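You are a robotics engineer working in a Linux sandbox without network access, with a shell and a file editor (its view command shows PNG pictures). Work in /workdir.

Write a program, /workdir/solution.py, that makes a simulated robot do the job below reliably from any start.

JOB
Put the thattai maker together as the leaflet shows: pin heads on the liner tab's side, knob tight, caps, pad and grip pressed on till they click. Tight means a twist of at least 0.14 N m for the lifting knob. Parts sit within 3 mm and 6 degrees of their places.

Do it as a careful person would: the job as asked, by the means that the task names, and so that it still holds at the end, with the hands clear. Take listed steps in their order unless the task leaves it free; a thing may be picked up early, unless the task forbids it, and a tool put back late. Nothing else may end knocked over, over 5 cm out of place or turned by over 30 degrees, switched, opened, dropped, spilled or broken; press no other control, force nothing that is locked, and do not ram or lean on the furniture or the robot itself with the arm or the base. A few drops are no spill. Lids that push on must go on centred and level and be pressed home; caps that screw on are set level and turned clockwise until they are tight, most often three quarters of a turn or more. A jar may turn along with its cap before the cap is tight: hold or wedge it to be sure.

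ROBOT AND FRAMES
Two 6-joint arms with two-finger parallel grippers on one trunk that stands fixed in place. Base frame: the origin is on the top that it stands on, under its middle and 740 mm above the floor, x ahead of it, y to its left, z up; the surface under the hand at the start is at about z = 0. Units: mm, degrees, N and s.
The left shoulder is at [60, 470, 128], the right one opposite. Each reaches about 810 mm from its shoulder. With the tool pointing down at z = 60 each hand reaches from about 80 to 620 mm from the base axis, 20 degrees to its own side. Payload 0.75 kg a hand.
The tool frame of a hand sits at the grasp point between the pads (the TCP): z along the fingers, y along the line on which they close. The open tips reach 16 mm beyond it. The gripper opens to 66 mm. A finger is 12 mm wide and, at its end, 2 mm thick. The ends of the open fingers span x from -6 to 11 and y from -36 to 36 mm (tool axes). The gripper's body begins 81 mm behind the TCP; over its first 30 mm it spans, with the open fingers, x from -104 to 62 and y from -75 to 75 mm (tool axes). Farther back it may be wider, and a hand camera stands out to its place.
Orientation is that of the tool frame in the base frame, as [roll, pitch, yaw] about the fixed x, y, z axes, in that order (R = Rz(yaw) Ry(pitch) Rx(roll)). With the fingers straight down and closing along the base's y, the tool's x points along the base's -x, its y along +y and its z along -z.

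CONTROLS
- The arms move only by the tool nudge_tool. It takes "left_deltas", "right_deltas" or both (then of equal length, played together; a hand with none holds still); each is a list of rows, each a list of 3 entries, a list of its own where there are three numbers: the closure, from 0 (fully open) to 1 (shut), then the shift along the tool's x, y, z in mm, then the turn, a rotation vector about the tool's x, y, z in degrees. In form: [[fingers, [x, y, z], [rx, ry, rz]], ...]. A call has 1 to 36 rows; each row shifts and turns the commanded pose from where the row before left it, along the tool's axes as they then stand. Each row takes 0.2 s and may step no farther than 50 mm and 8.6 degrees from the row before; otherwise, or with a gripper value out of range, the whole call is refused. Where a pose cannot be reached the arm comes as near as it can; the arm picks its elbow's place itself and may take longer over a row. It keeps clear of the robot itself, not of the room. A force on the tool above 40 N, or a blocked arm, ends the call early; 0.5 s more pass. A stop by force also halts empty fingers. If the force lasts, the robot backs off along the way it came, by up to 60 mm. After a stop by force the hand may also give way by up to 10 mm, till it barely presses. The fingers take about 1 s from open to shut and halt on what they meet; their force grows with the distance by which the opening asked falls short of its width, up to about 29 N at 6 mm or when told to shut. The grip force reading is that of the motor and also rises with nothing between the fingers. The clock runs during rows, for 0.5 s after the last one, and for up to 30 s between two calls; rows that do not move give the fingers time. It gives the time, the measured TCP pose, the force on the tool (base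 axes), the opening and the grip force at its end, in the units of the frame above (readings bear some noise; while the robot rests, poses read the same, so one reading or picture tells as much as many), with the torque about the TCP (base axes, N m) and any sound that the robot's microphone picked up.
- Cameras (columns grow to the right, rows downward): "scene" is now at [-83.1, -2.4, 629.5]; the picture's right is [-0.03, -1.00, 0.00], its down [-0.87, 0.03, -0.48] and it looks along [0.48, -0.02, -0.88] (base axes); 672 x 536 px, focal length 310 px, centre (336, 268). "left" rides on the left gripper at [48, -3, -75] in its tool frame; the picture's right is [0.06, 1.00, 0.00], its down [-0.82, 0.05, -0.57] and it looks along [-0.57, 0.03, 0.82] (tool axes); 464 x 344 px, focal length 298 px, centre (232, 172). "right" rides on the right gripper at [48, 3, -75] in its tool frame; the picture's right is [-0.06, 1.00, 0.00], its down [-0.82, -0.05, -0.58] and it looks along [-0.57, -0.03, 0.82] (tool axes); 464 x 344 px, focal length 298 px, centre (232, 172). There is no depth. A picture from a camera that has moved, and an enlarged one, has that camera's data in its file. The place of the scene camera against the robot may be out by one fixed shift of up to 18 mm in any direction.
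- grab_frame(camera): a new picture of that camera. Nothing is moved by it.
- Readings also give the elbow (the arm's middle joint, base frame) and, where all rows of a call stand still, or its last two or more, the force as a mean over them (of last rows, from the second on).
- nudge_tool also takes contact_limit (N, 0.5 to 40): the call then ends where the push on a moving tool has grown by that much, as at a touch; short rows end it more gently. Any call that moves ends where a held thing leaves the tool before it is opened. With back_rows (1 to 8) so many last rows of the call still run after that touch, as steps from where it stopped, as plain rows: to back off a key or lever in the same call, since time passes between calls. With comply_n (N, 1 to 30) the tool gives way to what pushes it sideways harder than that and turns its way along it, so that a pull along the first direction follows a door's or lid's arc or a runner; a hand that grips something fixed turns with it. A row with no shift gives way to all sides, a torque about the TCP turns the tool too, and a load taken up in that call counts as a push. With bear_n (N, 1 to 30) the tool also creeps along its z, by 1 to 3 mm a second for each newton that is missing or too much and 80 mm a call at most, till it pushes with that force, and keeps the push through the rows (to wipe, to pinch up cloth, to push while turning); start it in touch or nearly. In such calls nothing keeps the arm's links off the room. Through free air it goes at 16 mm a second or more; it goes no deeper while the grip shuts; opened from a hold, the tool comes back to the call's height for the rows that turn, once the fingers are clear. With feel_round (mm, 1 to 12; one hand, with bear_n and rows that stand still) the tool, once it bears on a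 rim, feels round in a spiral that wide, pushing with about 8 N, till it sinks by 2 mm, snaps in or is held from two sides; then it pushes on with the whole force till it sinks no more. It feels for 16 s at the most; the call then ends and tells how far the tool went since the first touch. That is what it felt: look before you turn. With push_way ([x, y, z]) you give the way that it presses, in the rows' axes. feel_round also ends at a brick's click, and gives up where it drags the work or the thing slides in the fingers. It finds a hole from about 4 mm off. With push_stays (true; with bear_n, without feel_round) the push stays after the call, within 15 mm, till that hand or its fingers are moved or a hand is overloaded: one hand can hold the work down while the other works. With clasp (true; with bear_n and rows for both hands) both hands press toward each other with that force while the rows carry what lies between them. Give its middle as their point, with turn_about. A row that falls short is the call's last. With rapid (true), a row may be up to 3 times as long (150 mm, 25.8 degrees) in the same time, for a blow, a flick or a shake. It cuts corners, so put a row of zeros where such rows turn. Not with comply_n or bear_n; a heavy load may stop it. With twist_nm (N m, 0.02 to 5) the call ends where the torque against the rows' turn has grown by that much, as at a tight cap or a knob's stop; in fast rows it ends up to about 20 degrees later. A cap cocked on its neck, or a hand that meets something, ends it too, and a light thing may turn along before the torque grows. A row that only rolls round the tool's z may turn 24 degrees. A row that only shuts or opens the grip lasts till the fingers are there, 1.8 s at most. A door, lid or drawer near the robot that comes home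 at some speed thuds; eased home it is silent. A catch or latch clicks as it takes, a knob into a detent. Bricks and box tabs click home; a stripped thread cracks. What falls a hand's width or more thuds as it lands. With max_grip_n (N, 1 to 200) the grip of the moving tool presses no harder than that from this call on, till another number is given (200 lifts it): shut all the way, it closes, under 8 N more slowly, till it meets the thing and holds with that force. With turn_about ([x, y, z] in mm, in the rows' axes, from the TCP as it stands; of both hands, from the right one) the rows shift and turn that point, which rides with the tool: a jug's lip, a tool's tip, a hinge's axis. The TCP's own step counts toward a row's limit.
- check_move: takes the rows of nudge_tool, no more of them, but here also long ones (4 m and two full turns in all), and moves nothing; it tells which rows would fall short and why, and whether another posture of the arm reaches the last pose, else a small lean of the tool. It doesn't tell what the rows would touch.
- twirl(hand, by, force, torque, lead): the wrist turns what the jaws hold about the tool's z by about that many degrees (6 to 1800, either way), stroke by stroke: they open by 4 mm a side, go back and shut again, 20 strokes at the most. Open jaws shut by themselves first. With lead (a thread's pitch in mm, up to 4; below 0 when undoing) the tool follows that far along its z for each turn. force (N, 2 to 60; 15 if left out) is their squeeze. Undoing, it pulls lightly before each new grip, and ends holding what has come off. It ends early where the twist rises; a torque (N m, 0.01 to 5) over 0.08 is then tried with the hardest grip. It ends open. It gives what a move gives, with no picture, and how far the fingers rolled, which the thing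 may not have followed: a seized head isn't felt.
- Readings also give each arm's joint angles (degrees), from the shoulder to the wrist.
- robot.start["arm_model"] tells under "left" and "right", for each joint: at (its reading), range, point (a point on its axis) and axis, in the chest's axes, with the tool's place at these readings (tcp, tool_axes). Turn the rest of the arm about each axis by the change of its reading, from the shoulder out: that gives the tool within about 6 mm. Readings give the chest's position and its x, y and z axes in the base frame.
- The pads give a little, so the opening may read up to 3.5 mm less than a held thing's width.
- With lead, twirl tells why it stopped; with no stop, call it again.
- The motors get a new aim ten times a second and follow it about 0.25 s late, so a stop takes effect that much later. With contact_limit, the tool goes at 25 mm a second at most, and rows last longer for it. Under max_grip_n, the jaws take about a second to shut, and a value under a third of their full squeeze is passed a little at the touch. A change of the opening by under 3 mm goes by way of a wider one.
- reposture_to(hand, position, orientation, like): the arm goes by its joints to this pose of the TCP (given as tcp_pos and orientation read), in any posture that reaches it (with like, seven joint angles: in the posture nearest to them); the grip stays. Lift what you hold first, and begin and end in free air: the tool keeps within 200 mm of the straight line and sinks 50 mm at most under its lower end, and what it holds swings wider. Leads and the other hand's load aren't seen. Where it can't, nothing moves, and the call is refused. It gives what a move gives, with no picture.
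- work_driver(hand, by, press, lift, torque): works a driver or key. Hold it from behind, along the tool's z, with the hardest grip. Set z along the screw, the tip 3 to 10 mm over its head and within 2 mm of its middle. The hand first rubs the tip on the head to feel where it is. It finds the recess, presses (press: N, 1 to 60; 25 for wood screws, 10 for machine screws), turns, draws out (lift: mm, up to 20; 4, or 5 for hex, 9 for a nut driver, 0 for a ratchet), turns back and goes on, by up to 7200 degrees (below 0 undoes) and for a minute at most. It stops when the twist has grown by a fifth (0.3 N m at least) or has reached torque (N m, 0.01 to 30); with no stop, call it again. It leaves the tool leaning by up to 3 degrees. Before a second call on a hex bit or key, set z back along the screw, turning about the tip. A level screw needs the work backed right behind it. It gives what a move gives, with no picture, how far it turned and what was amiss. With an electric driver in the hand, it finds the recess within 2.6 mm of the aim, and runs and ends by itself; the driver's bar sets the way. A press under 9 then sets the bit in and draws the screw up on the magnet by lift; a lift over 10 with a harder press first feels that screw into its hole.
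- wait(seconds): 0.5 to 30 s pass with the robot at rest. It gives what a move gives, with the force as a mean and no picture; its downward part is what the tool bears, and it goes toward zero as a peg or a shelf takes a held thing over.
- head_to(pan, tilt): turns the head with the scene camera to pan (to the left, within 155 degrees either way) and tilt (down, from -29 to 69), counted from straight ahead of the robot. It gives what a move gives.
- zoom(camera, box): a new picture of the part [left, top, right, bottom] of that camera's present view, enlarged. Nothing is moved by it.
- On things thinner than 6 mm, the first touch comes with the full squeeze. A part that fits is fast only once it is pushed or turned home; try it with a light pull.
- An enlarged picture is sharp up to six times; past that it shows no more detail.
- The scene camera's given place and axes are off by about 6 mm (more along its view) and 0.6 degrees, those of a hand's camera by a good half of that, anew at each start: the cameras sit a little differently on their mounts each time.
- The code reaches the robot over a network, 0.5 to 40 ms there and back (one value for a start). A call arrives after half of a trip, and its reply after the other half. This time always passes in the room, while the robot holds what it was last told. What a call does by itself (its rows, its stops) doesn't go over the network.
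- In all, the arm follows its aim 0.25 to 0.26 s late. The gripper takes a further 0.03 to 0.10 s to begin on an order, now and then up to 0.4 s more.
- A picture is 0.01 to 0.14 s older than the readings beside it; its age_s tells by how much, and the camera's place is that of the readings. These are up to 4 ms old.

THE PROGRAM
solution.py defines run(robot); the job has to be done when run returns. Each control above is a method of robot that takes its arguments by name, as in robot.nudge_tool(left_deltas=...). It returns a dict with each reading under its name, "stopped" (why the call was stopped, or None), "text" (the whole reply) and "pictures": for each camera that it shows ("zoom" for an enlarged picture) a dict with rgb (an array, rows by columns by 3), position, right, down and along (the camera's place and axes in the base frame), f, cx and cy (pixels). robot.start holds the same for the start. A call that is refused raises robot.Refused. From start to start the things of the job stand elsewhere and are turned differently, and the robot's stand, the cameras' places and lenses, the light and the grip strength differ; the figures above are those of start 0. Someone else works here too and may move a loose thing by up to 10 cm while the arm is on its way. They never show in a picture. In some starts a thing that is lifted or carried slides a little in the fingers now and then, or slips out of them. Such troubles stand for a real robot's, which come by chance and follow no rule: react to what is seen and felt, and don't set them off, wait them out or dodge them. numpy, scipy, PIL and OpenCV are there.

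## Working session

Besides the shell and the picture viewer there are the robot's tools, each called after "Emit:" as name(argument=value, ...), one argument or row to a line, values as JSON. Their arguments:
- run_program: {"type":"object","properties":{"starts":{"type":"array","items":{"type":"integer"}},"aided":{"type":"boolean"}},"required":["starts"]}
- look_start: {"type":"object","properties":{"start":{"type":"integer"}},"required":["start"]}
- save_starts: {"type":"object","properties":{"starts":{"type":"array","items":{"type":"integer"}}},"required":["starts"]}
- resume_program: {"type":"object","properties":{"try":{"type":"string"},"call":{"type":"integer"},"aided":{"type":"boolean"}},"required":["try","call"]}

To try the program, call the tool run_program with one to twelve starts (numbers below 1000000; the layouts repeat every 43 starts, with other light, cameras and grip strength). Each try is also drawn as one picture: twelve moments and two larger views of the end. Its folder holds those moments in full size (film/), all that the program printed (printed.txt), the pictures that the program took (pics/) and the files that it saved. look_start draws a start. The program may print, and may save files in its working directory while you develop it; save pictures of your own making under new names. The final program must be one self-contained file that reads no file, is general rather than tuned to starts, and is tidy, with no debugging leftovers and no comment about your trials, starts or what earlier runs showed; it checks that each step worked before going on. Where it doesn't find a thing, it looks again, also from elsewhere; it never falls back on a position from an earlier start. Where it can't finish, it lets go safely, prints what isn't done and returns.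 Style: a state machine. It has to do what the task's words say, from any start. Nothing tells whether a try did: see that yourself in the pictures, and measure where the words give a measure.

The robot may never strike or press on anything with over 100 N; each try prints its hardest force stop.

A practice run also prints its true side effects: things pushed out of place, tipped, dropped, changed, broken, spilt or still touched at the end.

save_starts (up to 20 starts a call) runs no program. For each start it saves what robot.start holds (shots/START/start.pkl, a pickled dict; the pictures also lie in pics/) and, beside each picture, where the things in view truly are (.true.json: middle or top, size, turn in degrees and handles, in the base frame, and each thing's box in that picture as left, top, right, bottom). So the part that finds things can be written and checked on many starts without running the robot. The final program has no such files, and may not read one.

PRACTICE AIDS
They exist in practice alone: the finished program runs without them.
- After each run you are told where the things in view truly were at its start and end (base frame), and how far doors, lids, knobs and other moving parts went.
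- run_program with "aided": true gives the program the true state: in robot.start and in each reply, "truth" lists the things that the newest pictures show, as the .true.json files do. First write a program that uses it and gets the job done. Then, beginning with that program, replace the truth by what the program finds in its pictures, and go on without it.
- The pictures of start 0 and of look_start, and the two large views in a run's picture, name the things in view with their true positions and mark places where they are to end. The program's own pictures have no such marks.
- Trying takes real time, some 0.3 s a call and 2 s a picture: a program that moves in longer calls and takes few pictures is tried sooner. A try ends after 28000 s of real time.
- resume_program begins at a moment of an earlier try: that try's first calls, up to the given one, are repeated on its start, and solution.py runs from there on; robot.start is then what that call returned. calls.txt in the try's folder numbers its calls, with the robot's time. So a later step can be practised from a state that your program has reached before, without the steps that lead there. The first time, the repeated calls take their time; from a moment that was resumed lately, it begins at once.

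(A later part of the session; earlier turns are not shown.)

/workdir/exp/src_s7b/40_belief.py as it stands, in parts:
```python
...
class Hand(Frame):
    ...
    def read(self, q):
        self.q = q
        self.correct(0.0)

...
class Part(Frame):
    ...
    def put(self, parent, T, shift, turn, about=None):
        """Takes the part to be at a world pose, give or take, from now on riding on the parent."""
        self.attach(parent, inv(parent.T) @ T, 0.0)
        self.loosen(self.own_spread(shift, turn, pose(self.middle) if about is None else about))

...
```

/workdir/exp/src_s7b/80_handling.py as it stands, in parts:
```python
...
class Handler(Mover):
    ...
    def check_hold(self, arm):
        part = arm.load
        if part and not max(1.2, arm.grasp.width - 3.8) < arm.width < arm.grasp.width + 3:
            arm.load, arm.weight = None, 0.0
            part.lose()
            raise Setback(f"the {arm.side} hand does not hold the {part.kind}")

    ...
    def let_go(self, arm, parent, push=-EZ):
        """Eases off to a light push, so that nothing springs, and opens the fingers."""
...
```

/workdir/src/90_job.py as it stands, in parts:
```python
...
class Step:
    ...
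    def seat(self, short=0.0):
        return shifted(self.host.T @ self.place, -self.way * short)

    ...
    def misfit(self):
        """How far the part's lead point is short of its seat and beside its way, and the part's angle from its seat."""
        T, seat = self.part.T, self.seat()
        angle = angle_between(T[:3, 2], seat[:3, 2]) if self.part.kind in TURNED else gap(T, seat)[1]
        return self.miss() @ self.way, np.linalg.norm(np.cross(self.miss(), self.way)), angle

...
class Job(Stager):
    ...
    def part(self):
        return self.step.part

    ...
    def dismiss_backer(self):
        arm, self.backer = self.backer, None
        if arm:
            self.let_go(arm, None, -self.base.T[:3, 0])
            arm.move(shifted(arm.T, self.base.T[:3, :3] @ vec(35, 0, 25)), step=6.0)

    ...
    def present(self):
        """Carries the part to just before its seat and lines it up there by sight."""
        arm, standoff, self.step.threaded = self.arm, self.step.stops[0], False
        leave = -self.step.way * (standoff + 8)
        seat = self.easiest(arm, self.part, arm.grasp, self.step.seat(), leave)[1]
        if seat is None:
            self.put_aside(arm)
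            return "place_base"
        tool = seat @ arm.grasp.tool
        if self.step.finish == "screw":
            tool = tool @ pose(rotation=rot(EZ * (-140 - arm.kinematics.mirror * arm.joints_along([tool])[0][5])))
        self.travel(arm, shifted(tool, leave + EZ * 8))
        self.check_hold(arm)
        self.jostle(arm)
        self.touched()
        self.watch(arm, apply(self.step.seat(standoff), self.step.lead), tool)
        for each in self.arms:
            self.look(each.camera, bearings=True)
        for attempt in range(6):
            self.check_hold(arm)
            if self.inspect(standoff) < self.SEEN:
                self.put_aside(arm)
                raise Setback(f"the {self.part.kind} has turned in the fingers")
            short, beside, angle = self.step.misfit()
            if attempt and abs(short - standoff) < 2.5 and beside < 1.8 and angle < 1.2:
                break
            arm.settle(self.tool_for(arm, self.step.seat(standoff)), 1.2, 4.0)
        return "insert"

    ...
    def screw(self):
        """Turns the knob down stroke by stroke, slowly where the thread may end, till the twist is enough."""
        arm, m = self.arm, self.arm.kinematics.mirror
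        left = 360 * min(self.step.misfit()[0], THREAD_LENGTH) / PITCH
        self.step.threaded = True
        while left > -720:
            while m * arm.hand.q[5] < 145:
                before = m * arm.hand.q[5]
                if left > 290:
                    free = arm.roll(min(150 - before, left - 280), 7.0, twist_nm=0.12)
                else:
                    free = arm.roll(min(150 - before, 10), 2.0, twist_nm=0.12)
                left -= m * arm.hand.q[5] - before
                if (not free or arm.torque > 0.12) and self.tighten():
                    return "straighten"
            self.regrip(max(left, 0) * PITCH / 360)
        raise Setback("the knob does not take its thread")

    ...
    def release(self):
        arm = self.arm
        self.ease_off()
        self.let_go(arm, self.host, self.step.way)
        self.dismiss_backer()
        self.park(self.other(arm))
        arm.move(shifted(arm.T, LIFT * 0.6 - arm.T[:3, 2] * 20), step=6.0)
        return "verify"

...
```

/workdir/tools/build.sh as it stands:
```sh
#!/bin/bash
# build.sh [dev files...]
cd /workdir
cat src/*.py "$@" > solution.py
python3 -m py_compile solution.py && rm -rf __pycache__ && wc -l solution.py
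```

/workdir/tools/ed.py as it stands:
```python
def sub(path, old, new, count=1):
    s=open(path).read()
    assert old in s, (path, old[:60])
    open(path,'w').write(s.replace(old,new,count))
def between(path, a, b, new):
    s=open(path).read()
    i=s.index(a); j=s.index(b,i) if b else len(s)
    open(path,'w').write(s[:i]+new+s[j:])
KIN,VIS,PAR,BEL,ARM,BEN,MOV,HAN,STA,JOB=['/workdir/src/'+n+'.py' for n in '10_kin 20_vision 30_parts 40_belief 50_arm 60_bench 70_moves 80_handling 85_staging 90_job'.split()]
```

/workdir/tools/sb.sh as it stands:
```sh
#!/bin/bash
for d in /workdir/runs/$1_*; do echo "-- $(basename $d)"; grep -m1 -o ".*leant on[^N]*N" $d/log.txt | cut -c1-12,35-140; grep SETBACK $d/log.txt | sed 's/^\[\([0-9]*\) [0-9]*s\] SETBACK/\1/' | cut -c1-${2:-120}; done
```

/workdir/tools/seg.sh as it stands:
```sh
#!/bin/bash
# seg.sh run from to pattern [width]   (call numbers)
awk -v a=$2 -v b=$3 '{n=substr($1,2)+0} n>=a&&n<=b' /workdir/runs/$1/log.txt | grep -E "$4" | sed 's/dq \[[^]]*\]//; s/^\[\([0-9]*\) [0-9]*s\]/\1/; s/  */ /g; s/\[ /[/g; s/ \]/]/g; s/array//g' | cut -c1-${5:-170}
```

Emit:
run_program(
  starts=[376,382,381,371],
)

```text
start 376: the program ran to its end; ended at 1579 s after 1095 calls; force stops 0; side effects: none; picture: runs/044_start376/film.png
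truly, at the start (base frame, mm): hinged base middle [322.0, 107.0, 47.0], turned -8.0 degrees; liner disc middle [332.0, -275.0, 24.0], turned -59.0 degrees; top plate middle [320.0, 373.0, 23.0], turned 131.0 degrees; lever arm middle [205.0, -211.0, 32.0], turned -180.0 degrees; hinge pin middle [135.0, -161.0, 32.0], turned 90.0 degrees; hinge pin middle [135.0, -271.0, 32.0], turned 90.0 degrees; pressure pad middle [52.0, 79.0, 7.0], turned 150.0 degrees; lifting knob middle [68.0, 277.0, 14.0], turned -15.0 degrees; hand grip middle [135.0, 266.0, 34.0], turned -90.0 degrees; pin cap middle [180.0, 149.0, 32.0], turned -90.0 degrees; pin cap middle [125.0, 149.0, 32.0], turned -90.0 degrees; checked cloth middle [549.0, -349.0, 16.0], its own corners [[583.0, -314.0, 1.0], [525.0, -250.0, 3.0], [492.0, -419.0, 7.0], [647.0, -433.0, 1.0]], 29% lying open
truly, at the end (base frame, mm): hinged base middle [265.0, 26.0, 47.0], turned -94.0 degrees; liner disc middle [265.0, 10.0, 44.0], turned -93.0 degrees; top plate middle [282.0, 41.0, 45.0], turned -94.0 degrees; lever arm middle [255.0, 26.0, 69.0], turned -94.0 degrees; hinge pin middle [174.0, 30.0, 69.0], turned -9.0 degrees; hinge pin middle [356.0, 18.0, 43.0], turned -143.0 degrees; pressure pad middle [251.0, 28.0, 55.0], turned -17.0 degrees; lifting knob middle [273.0, 115.0, 55.0], turned 162.0 degrees; hand grip middle [326.0, 21.0, 69.0], turned 85.0 degrees; pin cap middle [176.0, 62.0, 69.0], turned -4.0 degrees; pin cap middle [358.0, 50.0, 43.0], turned -4.0 degrees; checked cloth middle [549.0, -349.0, 16.0], its own corners [[583.0, -314.0, 1.0], [525.0, -250.0, 3.0], [492.0, -419.0, 7.0], [647.0, -433.0, 1.0]], 29% lying open
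knob: the knob is not home
The thattai maker is put together.

start 382: the program ran to its end; ended at 1513 s after 899 calls; force stops 0; side effects: none; picture: runs/044_start382/film.png
truly, at the start (base frame, mm): hinged base middle [371.0, -47.0, 47.0], turned 95.0 degrees; liner disc middle [376.0, -249.0, 24.0], turned 88.0 degrees; top plate middle [369.0, 214.0, 23.0], turned 80.0 degrees; lever arm middle [260.0, -241.0, 32.0], turned -179.0 degrees; hinge pin middle [190.0, -192.0, 32.0], turned 91.0 degrees; hinge pin middle [191.0, -302.0, 32.0], turned 91.0 degrees; pressure pad middle [239.0, 191.0, 19.0], turned -12.0 degrees; lifting knob middle [263.0, 78.0, 26.0], turned -32.0 degrees; hand grip middle [182.0, 235.0, 34.0], turned -89.0 degrees; pin cap middle [229.0, 119.0, 32.0], turned -89.0 degrees; pin cap middle [174.0, 118.0, 32.0], turned -89.0 degrees; teal parts board middle [306.0, 1.0, 16.0], turned -89.0 degrees; thattai maker leaflet middle [615.0, -37.0, 133.0], turned -89.0 degrees
truly, at the end (base frame, mm): hinged base middle [297.0, -9.0, 47.0], turned -91.0 degrees; liner disc middle [298.0, -25.0, 44.0], turned -90.0 degrees; top plate middle [312.0, 7.0, 45.0], turned -91.0 degrees; lever arm middle [286.0, -10.0, 69.0], turned -91.0 degrees; hinge pin middle [205.0, -10.0, 69.0], turned -2.0 degrees; hinge pin middle [388.0, -12.0, 43.0], turned -40.0 degrees; pressure pad middle [282.0, -9.0, 55.0], turned 78.0 degrees; lifting knob middle [298.0, 79.0, 55.0], turned 69.0 degrees; hand grip middle [358.0, -12.0, 69.0], turned -13.0 degrees; pin cap middle [206.0, 22.0, 69.0], turned 180.0 degrees; pin cap middle [388.0, 20.0, 43.0], turned -1.0 degrees; checked cloth middle [599.0, -399.0, 16.0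], its own corners [[633.0, -364.0, 1.0], [575.0, -300.0, 3.0], [542.0, -469.0, 7.0], [697.0, -483.0, 1.0]], 29% lying open
The thattai maker is put together.

start 381: the program ran to its end; ended at 1324 s after 845 calls; force stops 0; side effects: none; picture: runs/044_start381/film.png
truly, at the start (base frame, mm): hinged base middle [318.0, -35.0, 47.0], turned -92.0 degrees; liner disc middle [377.0, -356.0, 24.0], turned -82.0 degrees; top plate middle [363.0, 296.0, 23.0], turned -45.0 degrees; lever arm middle [241.0, -274.0, 32.0], turned 178.0 degrees; hinge pin middle [173.0, -221.0, 32.0], turned 88.0 degrees; hinge pin middle [169.0, -331.0, 32.0], turned 88.0 degrees; pressure pad middle [118.0, -7.0, 7.0], turned 28.0 degrees; lifting knob middle [419.0, 93.0, 26.0], turned 69.0 degrees; hand grip middle [187.0, 205.0, 34.0], turned -92.0 degrees; pin cap middle [228.0, 87.0, 32.0], turned -92.0 degrees; pin cap middle [173.0, 89.0, 32.0], turned -92.0 degrees; teal parts board middle [299.0, -35.0, 16.0], turned -92.0 degrees; thattai maker leaflet middle [614.0, 56.0, 133.0], turned -87.0 degrees
truly, at the end (base frame, mm): hinged base middle [318.0, -34.0, 47.0], turned -91.0 degrees; liner disc middle [319.0, -50.0, 44.0], turned -91.0 degrees; top plate middle [333.0, -19.0, 45.0], turned -91.0 degrees; lever arm middle [307.0, -34.0, 69.0], turned -91.0 degrees; hinge pin middle [226.0, -34.0, 69.0], turned -24.0 degrees; hinge pin middle [409.0, -38.0, 43.0], turned -93.0 degrees; pressure pad middle [303.0, -35.0, 55.0], turned -17.0 degrees; lifting knob middle [319.0, 53.0, 55.0], turned 148.0 degrees; hand grip middle [379.0, -36.0, 69.0], turned 87.0 degrees; pin cap middle [227.0, -2.0, 70.0], turned -2.0 degrees;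 pin cap middle [409.0, -6.0, 43.0], turned -6.0 degrees; checked cloth middle [599.0, -399.0, 16.0], its own corners [[633.0, -364.0, 1.0], [575.0, -300.0, 3.0], [542.0, -469.0, 7.0], [697.0, -483.0, 1.0]], 29% lying open
The thattai maker is put together.

start 371: the program ran to its end; ended at 1278 s after 752 calls; force stops 0; side effects: none; picture: runs/044_start371/film.png
truly, at the start (base frame, mm): hinged base middle [310.0, -42.0, 47.0], turned -90.0 degrees; liner disc middle [370.0, -307.0, 24.0], turned -90.0 degrees; top plate middle [362.0, 214.0, 23.0], turned -90.0 degrees; lever arm middle [240.0, -282.0, 32.0], turned 180.0 degrees; hinge pin middle [170.0, -232.0, 32.0], turned 89.0 degrees; hinge pin middle [170.0, -342.0, 32.0], turned 89.0 degrees; pressure pad middle [364.0, 90.0, 19.0], turned -112.0 degrees; lifting knob middle [83.0, 228.0, 14.0], turned -90.0 degrees; hand grip middle [172.0, 195.0, 34.0], turned -90.0 degrees; pin cap middle [217.0, 78.0, 32.0], turned -90.0 degrees; pin cap middle [162.0, 78.0, 32.0], turned -90.0 degrees; teal parts board middle [291.0, -41.0, 16.0], turned -90.0 degrees; thattai maker leaflet middle [603.0, 65.0, 133.0], turned -85.0 degrees
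truly, at the end (base frame, mm): hinged base middle [309.0, -38.0, 47.0], turned -89.0 degrees; liner disc middle [311.0, -52.0, 44.0], turned -89.0 degrees; top plate middle [324.0, -22.0, 45.0], turned -89.0 degrees; lever arm middle [298.0, -38.0, 69.0], turned -90.0 degrees; hinge pin middle [218.0, -41.0, 69.0], turned -12.0 degrees; hinge pin middle [400.0, -38.0, 43.0], turned -179.0 degrees; pressure pad middle [294.0, -37.0, 55.0], turned -11.0 degrees; lifting knob middle [308.0, 51.0, 55.0], turned 118.0 degrees; hand grip middle [371.0, -38.0, 69.0], turned 89.0 degrees; pin cap middle [399.0, -6.0, 43.0], turned 1.0 degrees; pin cap middle [217.0, -9.0, 70.0], turned -174.0 degrees; checked cloth middle [599.0, -399.0, 16.0], its own corners [[633.0, -364.0, 1.0], [575.0, -300.0, 3.0], [542.0, -469.0, 7.0], [697.0, -483.0, 1.0]], 29% lying open
The thattai maker is put together.
```

```bash
cd /workdir && tools/sb.sh 044; for d in runs/044_*; do echo $d; grep -E 'SKEW|===== (verify|fetch) grip|DONE (knob|pad|grip)' $d/log.txt | sed 's/^\[[^]]*\] //; s/base.*(.plate./ plate/; s/SKEW //; s/===== //' | cut -c1-100 | tr '\n' ';'; echo; done
```

```text
-- 044_start371
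-- 044_start376
533  knob verify the knob is not home @ 
-- 044_start381
-- 044_start382
runs/044_start371
knob [-1.7 -1.8  0. ];knob [-1.7 -1.8  0. ];knob [-1.7 -1.7  0. ];knob [-1.1 -1.1  0. ];knob [-0.5 -0.6  0. ];DONE knob [-0.3  0.3  1.7]  plate, [-0.2, -0.7], 0.1)];DONE pad [0.7 0.3 0.3]  plate, [-0.9, -0.9], -0.4)];fetch grip;grip [ 0.   4.5 -0. ];grip [-0.   0.3 -0. ];verify grip;grip [-0.   1.8 -0. ];DONE grip [-0.2  1.7  1.2]  plate, [-0.9, -0.9], -0.4), ('lever', [-0.4, -91.2], -0.8)];fetch grip;grip [ 0.   2.9 -0. ];grip [-0.  1. -0.];verify grip;grip [-0.   0.9 -0. ];DONE grip [-1.2  0.2  0.9]  plate, [-0.9, -0.9], -0.4), ('lever', [-1.1, -91.0], -0.7)];
runs/044_start376
knob [-1.2 -1.3  0. ];knob [-1.2 -1.4  0. ];knob [-0.6 -0.7  0. ];knob [-1.1 -1.   0. ];knob [-1.1 -1.   0. ];knob [-0.7 -0.6  0. ];DONE knob [0.5 0.3 2.7]  plate, [-0.5, 0.5], -0.7)];DONE pad [0.1 0.5 0.9]  plate, [-1.0, 0.5], -0.6)];fetch grip;grip [-0.1 -2.6  0. ];grip [-0.1 -2.2  0. ];grip [-0.  -0.6  0. ];verify grip;grip [-0.  -0.6  0. ];DONE grip [1.1 1.6 0.8]  plate, [-1.0, 0.5], -0.6), ('lever', [0.7, -92.4], 0.8)];fetch grip;grip [-0.1 -1.4  0. ];grip [-0.1 -1.7  0. ];grip [ 0.  0. -0.];verify grip;grip [ 0.   0.7 -0. ];DONE grip [0.7 1.1 0.9]  plate, [-1.0, 0.5], -0.6), ('lever', [1.0, -92.6], 0.6)];
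runs/044_start381
knob [-1.8 -1.7  0. ];knob [-1.5 -1.5  0. ];knob [-0.9 -0.9  0. ];knob [-0.1 -0.1  0. ];DONE knob [-0.1  0.2  1.3]  plate, [0.0, 0.1], -0.1)];DONE pad [-0.1  0.1  0.2]  plate, [0.7, -0.3], 0.7)];fetch grip;grip [ 0.2 -6.4  0. ];grip [ 0.  -2.8  0. ];grip [ 0.   0.1 -0. ];verify grip;grip [ 0.  2. -0.];DONE grip [0.9 0.5 0.5]  plate, [0.7, -0.3], 0.7), ('lever', [0.3, -92.3], -0.6)];fetch grip;grip [ 0.   1.6 -0. ];grip [-0.  -1.2  0. ];grip [ 0.   0.7 -0. ];verify grip;grip [ 0.   0.9 -0. ];DONE grip [-0.9  0.9  0.4]  plate, [0.7, -0.3], 0.7), ('lever', [0.1, -91.4], -0.2)];
runs/044_start382
knob [-1.7 -1.7 -0. ];knob [-1.7 -1.7 -0. ];knob [-1.3 -1.3 -0. ];knob [-0.4 -0.4 -0. ];DONE knob [-0.1  0.6  1.2]  plate, [-0.2, 0.1], -0.0)];DONE pad [0.4 0.2 0.2]  plate, [-0.5, -0.3], -0.2)];fetch grip;grip [0.  1.9 0. ];grip [ 0.   0.8 -0. ];verify grip;grip [ 0.   0.9 -0. ];DONE grip [1.3 3.3 1.5]  plate, [-0.5, -0.3], -0.2), ('lever', [0.1, -92.0], -0.2)];fetch grip;grip [ 0.   1.4 -0. ];grip [ 0.   0.7 -0. ];verify grip;grip [ 0.   1.8 -0. ];DONE grip [-0.5  0.8  0.8]  plate, [-0.5, -0.3], -0.2), ('lever', [-0.1, -91.7], -0.3)];
```

```bash
cd /workdir; tools/seg.sh 044_start376 505 533 'INS|mv l' 130 | sed 's/dq.*w /w /' | tail -12; tools/seg.sh 044_start376 534 620 'ROLL' 90 | awk '{printf "%s/%s ", $(NF-4), $NF}'
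```

```text
517 INS knob () seen 0.84 [-0.1 0.1 0.5] inhand [0.1 0.1 1.] [0.1 -0.7 0.4]
518 mv l 2 C [252.2 150.5 71.7] err [0.89 1.24 -0.11] w 26.5 
521 INS knob () seen 0.85 [-0.1 0.1 0.8] inhand [0.2 0.1 0.9] [0.1 -0.9 0.4]
522 mv l 3 C [251.7 149.6 71.5] err [1.31 1.27 -0.11] w 26.5 
525 INS knob () seen 0.69 [0.7 4. 14.8] inhand [1.3 0. 0.7] [-0. -14.9 0.4]
530 mv l 8 [251.9 148.8 119.8] err [0.05 -0.51 1.2] w 41.5 
533 INS knob () seen 0.83 [1.1 4.2 14.6] 
91.0/-0.31 91.1/-0.2 91.0/0.01 88.3/-0.17 88.3/-0.01 88.1/0.12 85.2/-0.31 85.3/-0.11 85.1/0.1 75.8/-0.12 75.8/0.04 75.5/0.22 44.3/-0.03 43.9/0.09 42.8/0.05 -47.5/0.02 -57.1/0.05 -67.1/0.06 -76.8/0.16 -77.7/0.16 -78.9/0.19 -80.1/0.2 -81.2/0.17 -82.2/0.16 -83.4/0.17 -84.7/0.14 -86.3/0.08 -87.4/0.27 -88.4/0.18 -89.3/0.15 -90.6/0.17 -91.7/0.19 -93.8/0.07 -94.1/0.22 -95.5/0.18 -96.7/0.17 -98.5/0.13 -99.1/0.21 -100.4/0.19 -101.8/0.17 -102.8/0.19 -103.8/0.21 -104.8/0.21 -106.6/0.2 -107.5/0.19 -108.6/0.2 -110.5/0.13 -111.1/0.17 -112.3/0.18 -113.4/0.19 -115.1/0.11 -116.1/0.16 -117.1/0.15 -118.8/0.09 -119.8/0.15 -120.6/0.19 -122.0/0.11 -123.4/0.08 -124.7/0.13 -134.6/0.13 -136.1/0.14 -137.4/0.08 -138.7/0.06 -148.3/0.1 149.9/0.05 
```

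```bash
cd /workdir && python3 tools/show.py 044_start376 523 524 525 531 532 533 -c 3 -s 0.6 >/dev/null 2>&1; tools/seg.sh 044_start376 523 525 'obs.*knob' 110;  tools/seg.sh 044_start376 534 680 'INS|PINCH|>>|=====' 150 | cut -c1-150 | head -30; tools/seg.sh 044_start376 620 700 'ROLL' 90 | awk '{printf "%s/%s ", $(NF-4), $NF}'
```

```text
523 obs scene knob 0.62 n25 [0.12 -0.03 -0.02 -0.06 -0.21 -0.02] a0.2 0.0s
524 obs left knob 0.69 n43 [-1.49 -0.52 -0.29 3.96 -13.41 -0.03] a1.2 0.1s
525 obs right knob 0.42 n25 [-0.28 -0.09 0.06 -0.68 2.33 0.03] a0.5 0.0s
536 ===== fetch knob
545 PINCH left knob [251.9 149.1 56.1] tilt 15 hd -162 w 26.5 q [71. 12. 108. -21. 62. 95.] tilt 15 off [-0.8 0.6 -0.1]
547 ===== insert knob
547 ===== screw knob
548 >> nudge_tool stopped= stopped in row 3 (left hand): the torque grew by the amount asked; the commanded pose is now the measured one stopped in ro
551 >> nudge_tool stopped= stopped in row 3 (left hand): the torque grew by the amount asked; the commanded pose is now the measured one stopped in ro
554 >> nudge_tool stopped= stopped in row 3 (left hand): the torque grew by the amount asked; the commanded pose is now the measured one stopped in ro
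557 >> nudge_tool stopped= stopped in row 3 (left hand): the torque grew by the amount asked; the commanded pose is now the measured one stopped in ro
560 >> nudge_tool stopped= stopped in row 7 (left hand): the held thing left the tool; the commanded pose is now the measured one stopped in row 7 (le
619 INS knob (np.float64(0.6414788328688631),) seen 0.78 [0.4 0. 0.] 
623 >> nudge_tool stopped= stopped in row 3 (left hand): the torque grew by the amount asked; the commanded pose is now the measured one stopped in ro
626 ===== straighten knob
629 INS knob () seen 0.69 [0.6 0.3 2.5] inhand [2.9 -0.2 -1.7] [0. -2.4 0.4]
633 INS knob () seen 0.70 [0.8 0.2 2.9] inhand [3.1 -0.2 -1.9] [0. -2.8 0.3]
637 INS knob () seen 0.70 [0.6 0.2 2.9] inhand [3. -0.2 -1.9] [-0. -2.9 0.4]
637 ===== release knob
643 ===== verify knob
646 INS knob () seen 0.69 [0.5 0.3 2.7] 
646 ===== fetch pad
133.3/-0.02 133.2/0.14 133.1/0.27 132.5/0.44 
```

View /workdir/pics/m.png

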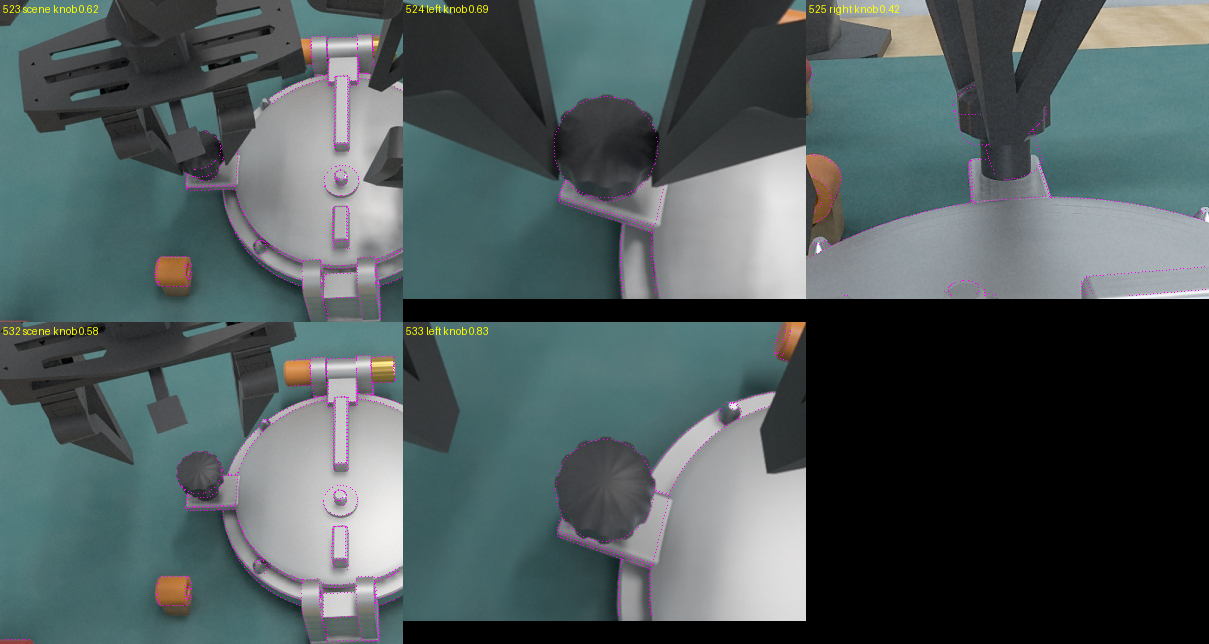

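```bash
cd /workdir && cat > /tmp/e.py <<'E'
exec(open('/workdir/tools/ed.py').read())
sub(JOB,'''        self.let_go(arm, self.host, self.step.way)
        self.dismiss_backer()
        self.park''','''        self.let_go(arm, self.host, self.step.way)
        if self.step.threaded:
            self.part.put(self.host, self.step.seat(self.step.misfit()[0]), (0.2, 0.2, 1.0), 0.3)
        self.dismiss_backer()
        self.park''')
sub(JOB,'''                left -= m * arm.hand.q[5] - before
''','''                self.check_hold(arm)
                left -= m * arm.hand.q[5] - before
''')
E
python3 /tmp/e.py; tools/build.sh dev/log.py dev/job.py; python3 exp/dry.py 22; cp -r src exp/src_s7c; python3 - <<'E'
import glob,re,collections
w=collections.Counter()
for f in glob.glob('/workdir/runs/0[34]*/log.txt'):
    on=False
    for l in open(f):
        if '=====' in l: on='screw' in l
        if on and 'left the tool' in l: w[f.split('/')[-2]]+=1
print(w)
E
```

```text
2313 solution.py
22 1005s cpu17 slid1 laid0 OK
Counter({'044_start376': 1})
```

Emit:
run_program(
  starts=[386,387,388,390,392,393],
)

```text
start 386: the program ran to its end; ended at 1357 s after 740 calls; force stops 0; side effects: none; picture: runs/045_start386/film.png
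truly, at the start (base frame, mm): hinged base middle [399.0, 8.0, 47.0], turned -174.0 degrees; liner disc middle [431.0, -290.0, 24.0], turned -88.0 degrees; top plate middle [367.0, 228.0, 23.0], turned -178.0 degrees; lever arm middle [300.0, -271.0, 32.0], turned -178.0 degrees; hinge pin middle [228.0, -224.0, 32.0], turned 92.0 degrees; hinge pin middle [232.0, -334.0, 32.0], turned 92.0 degrees; pressure pad middle [251.0, 242.0, 19.0], turned 17.0 degrees; lifting knob middle [334.0, 346.0, 26.0], turned 53.0 degrees; hand grip middle [210.0, 203.0, 34.0], turned -88.0 degrees; pin cap middle [260.0, 88.0, 32.0], turned -88.0 degrees; pin cap middle [205.0, 86.0, 32.0], turned -88.0 degrees; teal parts board middle [340.0, -28.0, 16.0], turned -88.0 degrees; thattai maker leaflet middle [652.0, -33.0, 133.0], turned -95.0 degrees
truly, at the end (base frame, mm): hinged base middle [304.0, -35.0, 47.0], turned -93.0 degrees; liner disc middle [305.0, -51.0, 44.0], turned -92.0 degrees; top plate middle [321.0, -20.0, 45.0], turned -93.0 degrees; lever arm middle [294.0, -35.0, 69.0], turned -94.0 degrees; hinge pin middle [213.0, -33.0, 69.0], turned -174.0 degrees; hinge pin middle [395.0, -41.0, 43.0], turned -64.0 degrees; pressure pad middle [291.0, -34.0, 55.0], turned -118.0 degrees; lifting knob middle [311.0, 53.0, 55.0], turned 109.0 degrees; hand grip middle [366.0, -40.0, 69.0], turned 85.0 degrees; pin cap middle [215.0, 0.0, 69.0], turned 178.0 degrees; pin cap middle [397.0, -9.0, 43.0], turned -3.0 degrees; checked cloth middle [649.0, -399.0, 16.0], its own corners [[683.0, -364.0, 1.0], [625.0, -300.0, 3.0], [592.0, -469.0, 7.0], [747.0, -483.0, 1.0]], 29% lying open
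The thattai maker is put together.

start 387: the program ran to its end; ended at 1380 s after 754 calls; force stops 0; side effects: none; picture: runs/045_start387/film.png
truly, at the start (base frame, mm): hinged base middle [289.0, -20.0, 47.0], turned 67.0 degrees; liner disc middle [346.0, -276.0, 24.0], turned -94.0 degrees; top plate middle [390.0, 267.0, 23.0], turned -94.0 degrees; lever arm middle [217.0, -245.0, 32.0], turned 176.0 degrees; hinge pin middle [151.0, -190.0, 32.0], turned 87.0 degrees; hinge pin middle [144.0, -300.0, 32.0], turned 87.0 degrees; pressure pad middle [242.0, 341.0, 19.0], turned 180.0 degrees; lifting knob middle [260.0, 252.0, 26.0], turned -64.0 degrees; hand grip middle [177.0, 236.0, 34.0], turned -94.0 degrees; pin cap middle [214.0, 116.0, 32.0], turned -93.0 degrees; pin cap middle [160.0, 120.0, 32.0], turned -93.0 degrees; checked cloth middle [599.0, -399.0, 16.0], its own corners [[633.0, -364.0, 1.0], [575.0, -300.0, 3.0], [542.0, -469.0, 7.0], [697.0, -483.0, 1.0]], 29% lying open
truly, at the end (base frame, mm): hinged base middle [263.0, -2.0, 47.0], turned -83.0 degrees; liner disc middle [267.0, -17.0, 44.0], turned -82.0 degrees; top plate middle [276.0, 17.0, 45.0], turned -83.0 degrees; lever arm middle [252.0, -3.0, 69.0], turned -82.0 degrees; hinge pin middle [172.0, -15.0, 69.0], turned 2.0 degrees; hinge pin middle [353.0, 8.0, 43.0], turned -173.0 degrees; pressure pad middle [249.0, -2.0, 55.0], turned 135.0 degrees; lifting knob middle [253.0, 88.0, 55.0], turned 0.0 degrees; hand grip middle [323.0, 7.0, 69.0], turned -75.0 degrees; pin cap middle [168.0, 16.0, 69.0], turned -170.0 degrees; pin cap middle [349.0, 40.0, 43.0], turned 8.0 degrees; checked cloth middle [599.0, -399.0, 16.0], its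 own corners [[633.0, -364.0, 1.0], [575.0, -300.0, 3.0], [542.0, -469.0, 7.0], [697.0, -483.0, 1.0]], 29% lying open
liner: the liner is not where it was
The thattai maker is put together.

start 388: the program ran to its end; ended at 1384 s after 802 calls; force stops 0; side effects: none; picture: runs/045_start388/film.png
truly, at the start (base frame, mm): hinged base middle [300.0, -2.0, 47.0], turned 69.0 degrees; liner disc middle [441.0, -249.0, 24.0], turned -89.0 degrees; top plate middle [425.0, 272.0, 23.0], turned -89.0 degrees; lever arm middle [310.0, -226.0, 32.0], turned -179.0 degrees; hinge pin middle [240.0, -177.0, 32.0], turned 90.0 degrees; hinge pin middle [241.0, -287.0, 32.0], turned 90.0 degrees; pressure pad middle [179.0, 343.0, 12.0], turned 51.0 degrees; lifting knob middle [508.0, 96.0, 26.0], turned -60.0 degrees; hand grip middle [235.0, 250.0, 34.0], turned -90.0 degrees; pin cap middle [282.0, 134.0, 32.0], turned -89.0 degrees; pin cap middle [227.0, 133.0, 32.0], turned -89.0 degrees; teal parts board middle [358.0, 15.0, 16.0], turned -89.0 degrees; thattai maker leaflet middle [662.0, 45.0, 133.0], turned -87.0 degrees
truly, at the end (base frame, mm): hinged base middle [306.0, 3.0, 47.0], turned -88.0 degrees; liner disc middle [308.0, -12.0, 44.0], turned -87.0 degrees; top plate middle [321.0, 20.0, 45.0], turned -88.0 degrees; lever arm middle [296.0, 3.0, 69.0], turned -88.0 degrees; hinge pin middle [215.0, -3.0, 69.0], turned -159.0 degrees; hinge pin middle [397.0, 5.0, 43.0], turned -149.0 degrees; pressure pad middle [292.0, 4.0, 55.0], turned -121.0 degrees; lifting knob middle [304.0, 92.0, 55.0], turned 135.0 degrees; hand grip middle [368.0, 5.0, 69.0], turned 91.0 degrees; pin cap middle [213.0, 29.0, 69.0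], turned 2.0 degrees; pin cap middle [396.0, 37.0, 43.0], turned 2.0 degrees; checked cloth middle [649.0, -399.0, 16.0], its own corners [[683.0, -364.0, 1.0], [625.0, -300.0, 3.0], [592.0, -469.0, 7.0], [747.0, -483.0, 1.0]], 29% lying open
plate: the left hand does not hold the plate
The thattai maker is put together.

start 390: the program ran to its end; ended at 1402 s after 1034 calls; force stops 0; side effects: none; picture: runs/045_start390/film.png
truly, at the start (base frame, mm): hinged base middle [193.0, -67.0, 47.0], turned -84.0 degrees; liner disc middle [326.0, -303.0, 24.0], turned -175.0 degrees; top plate middle [325.0, 235.0, 23.0], turned -90.0 degrees; lever arm middle [205.0, -261.0, 32.0], turned 180.0 degrees; hinge pin middle [135.0, -211.0, 32.0], turned 90.0 degrees; hinge pin middle [135.0, -321.0, 32.0], turned 90.0 degrees; pressure pad middle [182.0, 58.0, 19.0], turned 45.0 degrees; lifting knob middle [60.0, 203.0, 14.0], turned 177.0 degrees; hand grip middle [135.0, 216.0, 34.0], turned -90.0 degrees; pin cap middle [180.0, 99.0, 32.0], turned -90.0 degrees; pin cap middle [125.0, 99.0, 32.0], turned -90.0 degrees; teal parts board middle [255.0, -20.0, 16.0], turned -90.0 degrees; thattai maker leaflet middle [543.0, -62.0, 133.0], turned -88.0 degrees
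truly, at the end (base frame, mm): hinged base middle [248.0, 5.0, 47.0], turned -88.0 degrees; liner disc middle [250.0, -11.0, 44.0], turned -88.0 degrees; top plate middle [262.0, 21.0, 45.0], turned -88.0 degrees; lever arm middle [238.0, 5.0, 69.0], turned -88.0 degrees; hinge pin middle [338.0, 7.0, 44.0], turned -35.0 degrees; hinge pin middle [157.0, 0.0, 69.0], turned -175.0 degrees; pressure pad middle [233.0, 5.0, 55.0], turned -92.0 degrees; lifting knob middle [245.0, 93.0, 55.0], turned 38.0 degrees; hand grip middle [310.0, 8.0, 69.0], turned -72.0 degrees; pin cap middle [156.0, 32.0, 69.0], turned 2.0 degrees; pin cap middle [337.0, 39.0, 44.0], turned 0.0 degrees; checked cloth middle [549.0, -399.0, 16.0], its own corners [[583.0, -364.0, 1.0], [525.0, -300.0, 3.0], [492.0, -469.0, 7.0], [647.0, -483.0, 1.0]], 29% lying open
The thattai maker is put together.

start 392: the program ran to its end; ended at 1333 s after 719 calls; force stops 0; side effects: none; picture: runs/045_start392/film.png
truly, at the start (base frame, mm): hinged base middle [347.0, -35.0, 47.0], turned 99.0 degrees; liner disc middle [401.0, -317.0, 24.0], turned 179.0 degrees; top plate middle [380.0, 270.0, 23.0], turned -119.0 degrees; lever arm middle [278.0, -240.0, 32.0], turned 176.0 degrees; hinge pin middle [211.0, -186.0, 32.0], turned 86.0 degrees; hinge pin middle [204.0, -295.0, 32.0], turned 86.0 degrees; pressure pad middle [196.0, 89.0, 19.0], turned 16.0 degrees; lifting knob middle [183.0, 187.0, 14.0], turned -47.0 degrees; hand grip middle [239.0, 240.0, 34.0], turned -94.0 degrees; pin cap middle [276.0, 121.0, 32.0], turned -94.0 degrees; pin cap middle [222.0, 124.0, 32.0], turned -94.0 degrees; teal parts board middle [344.0, -3.0, 16.0], turned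 -94.0 degrees; thattai maker leaflet middle [672.0, 70.0, 133.0], turned -91.0 degrees
truly, at the end (base frame, mm): hinged base middle [297.0, -14.0, 47.0], turned -87.0 degrees; liner disc middle [300.0, -30.0, 44.0], turned -87.0 degrees; top plate middle [312.0, 3.0, 45.0], turned -88.0 degrees; lever arm middle [288.0, -15.0, 69.0], turned -88.0 degrees; hinge pin middle [207.0, -20.0, 69.0], turned -158.0 degrees; hinge pin middle [388.0, -12.0, 43.0], turned -177.0 degrees; pressure pad middle [283.0, -14.0, 55.0], turned -15.0 degrees; lifting knob middle [295.0, 75.0, 55.0], turned 169.0 degrees; hand grip middle [360.0, -12.0, 69.0], turned 80.0 degrees; pin cap middle [205.0, 12.0, 69.0], turned 3.0 degrees; pin cap middle [387.0, 20.0, 43.0], turned 3.0 degrees; checked cloth middle [649.0, -349.0, 16.0], its own corners [[683.0, -314.0, 1.0], [625.0, -250.0, 3.0], [592.0, -419.0, 7.0], [747.0, -433.0, 1.0]], 29% lying open
The thattai maker is put together.

start 393: the program ran to its end; ended at 1363 s after 778 calls; force stops 0; side effects: none; picture: runs/045_start393/film.png
truly, at the start (base frame, mm): hinged base middle [292.0, -103.0, 47.0], turned 94.0 degrees; liner disc middle [390.0, -316.0, 24.0], turned -90.0 degrees; top plate middle [376.0, 204.0, 23.0], turned -90.0 degrees; lever arm middle [260.0, -293.0, 32.0], turned -180.0 degrees; hinge pin middle [190.0, -243.0, 32.0], turned 90.0 degrees; hinge pin middle [190.0, -353.0, 32.0], turned 90.0 degrees; pressure pad middle [111.0, 274.0, 7.0], turned 12.0 degrees; lifting knob middle [111.0, 193.0, 14.0], turned -91.0 degrees; hand grip middle [187.0, 184.0, 34.0], turned -90.0 degrees; pin cap middle [233.0, 67.0, 32.0], turned -90.0 degrees; pin cap middle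 [178.0, 67.0, 32.0], turned -90.0 degrees; teal parts board middle [308.0, -52.0, 16.0], turned -90.0 degrees; thattai maker leaflet middle [610.0, -57.0, 133.0], turned -92.0 degrees
truly, at the end (base frame, mm): hinged base middle [314.0, -44.0, 47.0], turned -86.0 degrees; liner disc middle [316.0, -59.0, 44.0], turned -86.0 degrees; top plate middle [327.0, -27.0, 45.0], turned -86.0 degrees; lever arm middle [303.0, -44.0, 69.0], turned -86.0 degrees; hinge pin middle [223.0, -52.0, 69.0], turned -175.0 degrees; hinge pin middle [404.0, -39.0, 43.0], turned -175.0 degrees; pressure pad middle [299.0, -44.0, 55.0], turned -34.0 degrees; lifting knob middle [308.0, 44.0, 55.0], turned -47.0 degrees; hand grip middle [375.0, -39.0, 69.0], turned 93.0 degrees; pin cap middle [402.0, -7.0, 43.0], turned -174.0 degrees; pin cap middle [220.0, -20.0, 69.0], turned -175.0 degrees; checked cloth middle [599.0, -399.0, 16.0], its own corners [[633.0, -364.0, 1.0], [575.0, -300.0, 3.0], [542.0, -469.0, 7.0], [697.0, -483.0, 1.0]], 29% lying open
The thattai maker is put together.
```

```bash
cd /workdir; tools/sb.sh 045; for d in runs/045_*; do echo -n "$d "; grep -E 'DONE grip' $d/log.txt | tail -1 | sed 's/^\[[^]]*\] //; s/base.*(.plate./ plate/' | tr '\n' ' '; grep 'SKEW grip' $d/log.txt | tail -1 | sed 's/.*SKEW//' | tr '\n' ' '; grep -c 'straighten grip' $d/log.txt; done
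```

```text
-- 045_start386
-- 045_start387
74  liner fetch the liner is not where it was @ pick pinch confirm
-- 045_start388
112  plate fetch the left hand does not hold the plate @ lift check_hold
-- 045_start390
-- 045_start392
-- 045_start393
runs/045_start386 DONE grip [0.6 1.3 0.7]  plate, [-0.4, 0.7], -0.4), ('lever', [-0.4, -92.1], -0.7)]  grip [ 0.1  1.7 -0. ] 1
runs/045_start387 DONE grip [-0.2  0.9  0.4]  plate, [-1.4, -0.2], -0.6), ('lever', [0.3, -92.3], 0.4)]  grip [ 0.1 -0.6  0. ] 2
runs/045_start388 DONE grip [0.5 0.4 0.6]  plate, [-1.2, -0.2], -0.5), ('lever', [-0.4, -91.4], -0.1)]  grip [-0.   0.2 -0. ] 1
runs/045_start390 DONE grip [0.5 0.6 0.8]  plate, [-0.7, -1.0], -0.1), ('lever', [-0.4, -92.0], 0.3)]  grip [ 0.  -0.6  0. ] 1
runs/045_start392 DONE grip [0.9 1.4 1.1]  plate, [-1.2, -0.2], -0.5), ('lever', [-0.2, -91.2], 0.1)]  grip [-0.   0.6  0. ] 1
runs/045_start393 DONE grip [0.5 1.9 1.4]  plate, [-0.6, -0.8], 0.1), ('lever', [-0.5, -92.4], -0.2)]  grip [ 0.  -0.6 -0. ] 1
```

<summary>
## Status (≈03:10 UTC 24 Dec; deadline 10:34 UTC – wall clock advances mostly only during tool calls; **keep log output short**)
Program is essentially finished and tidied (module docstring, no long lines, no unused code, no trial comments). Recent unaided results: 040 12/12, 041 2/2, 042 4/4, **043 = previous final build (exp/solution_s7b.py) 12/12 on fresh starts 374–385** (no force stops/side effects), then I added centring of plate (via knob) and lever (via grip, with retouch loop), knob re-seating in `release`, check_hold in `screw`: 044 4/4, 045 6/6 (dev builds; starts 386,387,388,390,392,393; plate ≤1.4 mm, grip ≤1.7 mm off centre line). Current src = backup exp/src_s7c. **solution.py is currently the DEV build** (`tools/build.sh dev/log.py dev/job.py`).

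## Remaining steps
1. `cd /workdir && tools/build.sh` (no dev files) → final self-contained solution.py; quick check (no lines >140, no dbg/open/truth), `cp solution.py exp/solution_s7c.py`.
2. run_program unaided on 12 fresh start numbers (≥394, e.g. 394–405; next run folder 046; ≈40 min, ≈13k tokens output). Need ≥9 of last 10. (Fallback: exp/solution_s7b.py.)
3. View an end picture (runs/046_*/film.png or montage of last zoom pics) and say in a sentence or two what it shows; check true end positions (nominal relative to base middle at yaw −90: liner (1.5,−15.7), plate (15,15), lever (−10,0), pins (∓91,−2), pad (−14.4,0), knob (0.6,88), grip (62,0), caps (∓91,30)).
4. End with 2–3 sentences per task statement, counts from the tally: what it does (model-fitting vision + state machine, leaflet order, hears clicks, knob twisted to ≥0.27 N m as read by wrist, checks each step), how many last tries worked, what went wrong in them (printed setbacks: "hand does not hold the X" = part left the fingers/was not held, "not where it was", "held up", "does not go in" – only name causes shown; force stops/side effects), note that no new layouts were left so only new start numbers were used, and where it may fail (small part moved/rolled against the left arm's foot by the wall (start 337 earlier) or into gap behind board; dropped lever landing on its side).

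```bash
cd /workdir && cat tools/build.sh && tools/build.sh && wc solution.py && awk 'length>140' solution.py | wc -l && grep -nE "dbg|open\(|truth|pickle|imwrite|np\.save|np\.load" solution.py; python -m pyflakes solution.py 2>&1 | head; cp solution.py exp/solution_s7c.py; diff exp/solution_s7b.py solution.py | head -200
```

```text
#!/bin/bash
# build.sh [dev files...]
cd /workdir
cat src/*.py "$@" > solution.py
python3 -m py_compile solution.py && rm -rf __pycache__ && wc -l solution.py
2216 solution.py
  2216  13884 114572 solution.py
0
python3.13: No module named pyflakes
1807c1807
<         self.step, self.arm, self.backer, self.calibrated = self.steps[0], None, None, []
---
>         self.step, self.arm, self.backer, self.calibrated, self.retouches = self.steps[0], None, None, [], 0
1889a1890,1895
>     def skew(self):
>         """The shift of the knob or the grip that would swing its host onto the base's middle line."""
>         hinge, mark = (LOW_HINGE, self.host.T[:3, 3]) if self.part.kind == "knob" else (HIGH_HINGE, self.part.middle)
>         (aside, along, _), radius = apply(inv(self.base.T), [mark, self.part.middle]) - hinge
>         return self.base.T[:3, :3] @ np.cross(EZ * aside / along, radius)
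> 
1977c1983
<             return "insert"
---
>             return "straighten" if self.step.finished() and self.part.kind == "grip" else "insert"
2076c2082,2083
<         """The lever has play on its pin; the hand on the grip swings it over the middle of the pad."""
---
>         """The plate and the lever have play on their pins; the hand on the knob or the grip swings them to the middle."""
>         arm, shortfall = self.arm, np.zeros(3)
2078c2085
<         for gain in (1.0, 1.2, 1.5, 1.8):
---
>         for _ in range(5):
2081,2082c2088,2089
<             aside = apply(inv(self.base.T), self.part.middle)[0]
<             if abs(aside) < 1.5:
---
>             skew = self.skew()
>             if np.linalg.norm(skew) < 1.1:
2084c2091,2093
<             self.arm.move(shifted(self.arm.T, -gain * aside * self.base.T[:3, 0]), step=1.5, free=False)
---
>             target = shifted(arm.T, skew + unit(skew) * np.clip(0.8 * shortfall @ unit(skew), 0, 4))
>             arm.move(target, step=1.5, free=False)
>             shortfall = (target - arm.T)[:3, 3]
2098a2108
>                 self.check_hold(arm)
2101c2111
<                     return "release"
---
>                     return "straighten"
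2136a2147,2148
>         if self.step.threaded:
>             self.part.put(self.host, self.step.seat(self.step.misfit()[0]), (0.2, 0.2, 1.0), 0.3)
2150a2163,2165
>         if self.part.kind == "grip" and np.linalg.norm(self.skew()) > 2.0 and self.retouches < 2:
>             self.retouches += 1
>             return "fetch"
```

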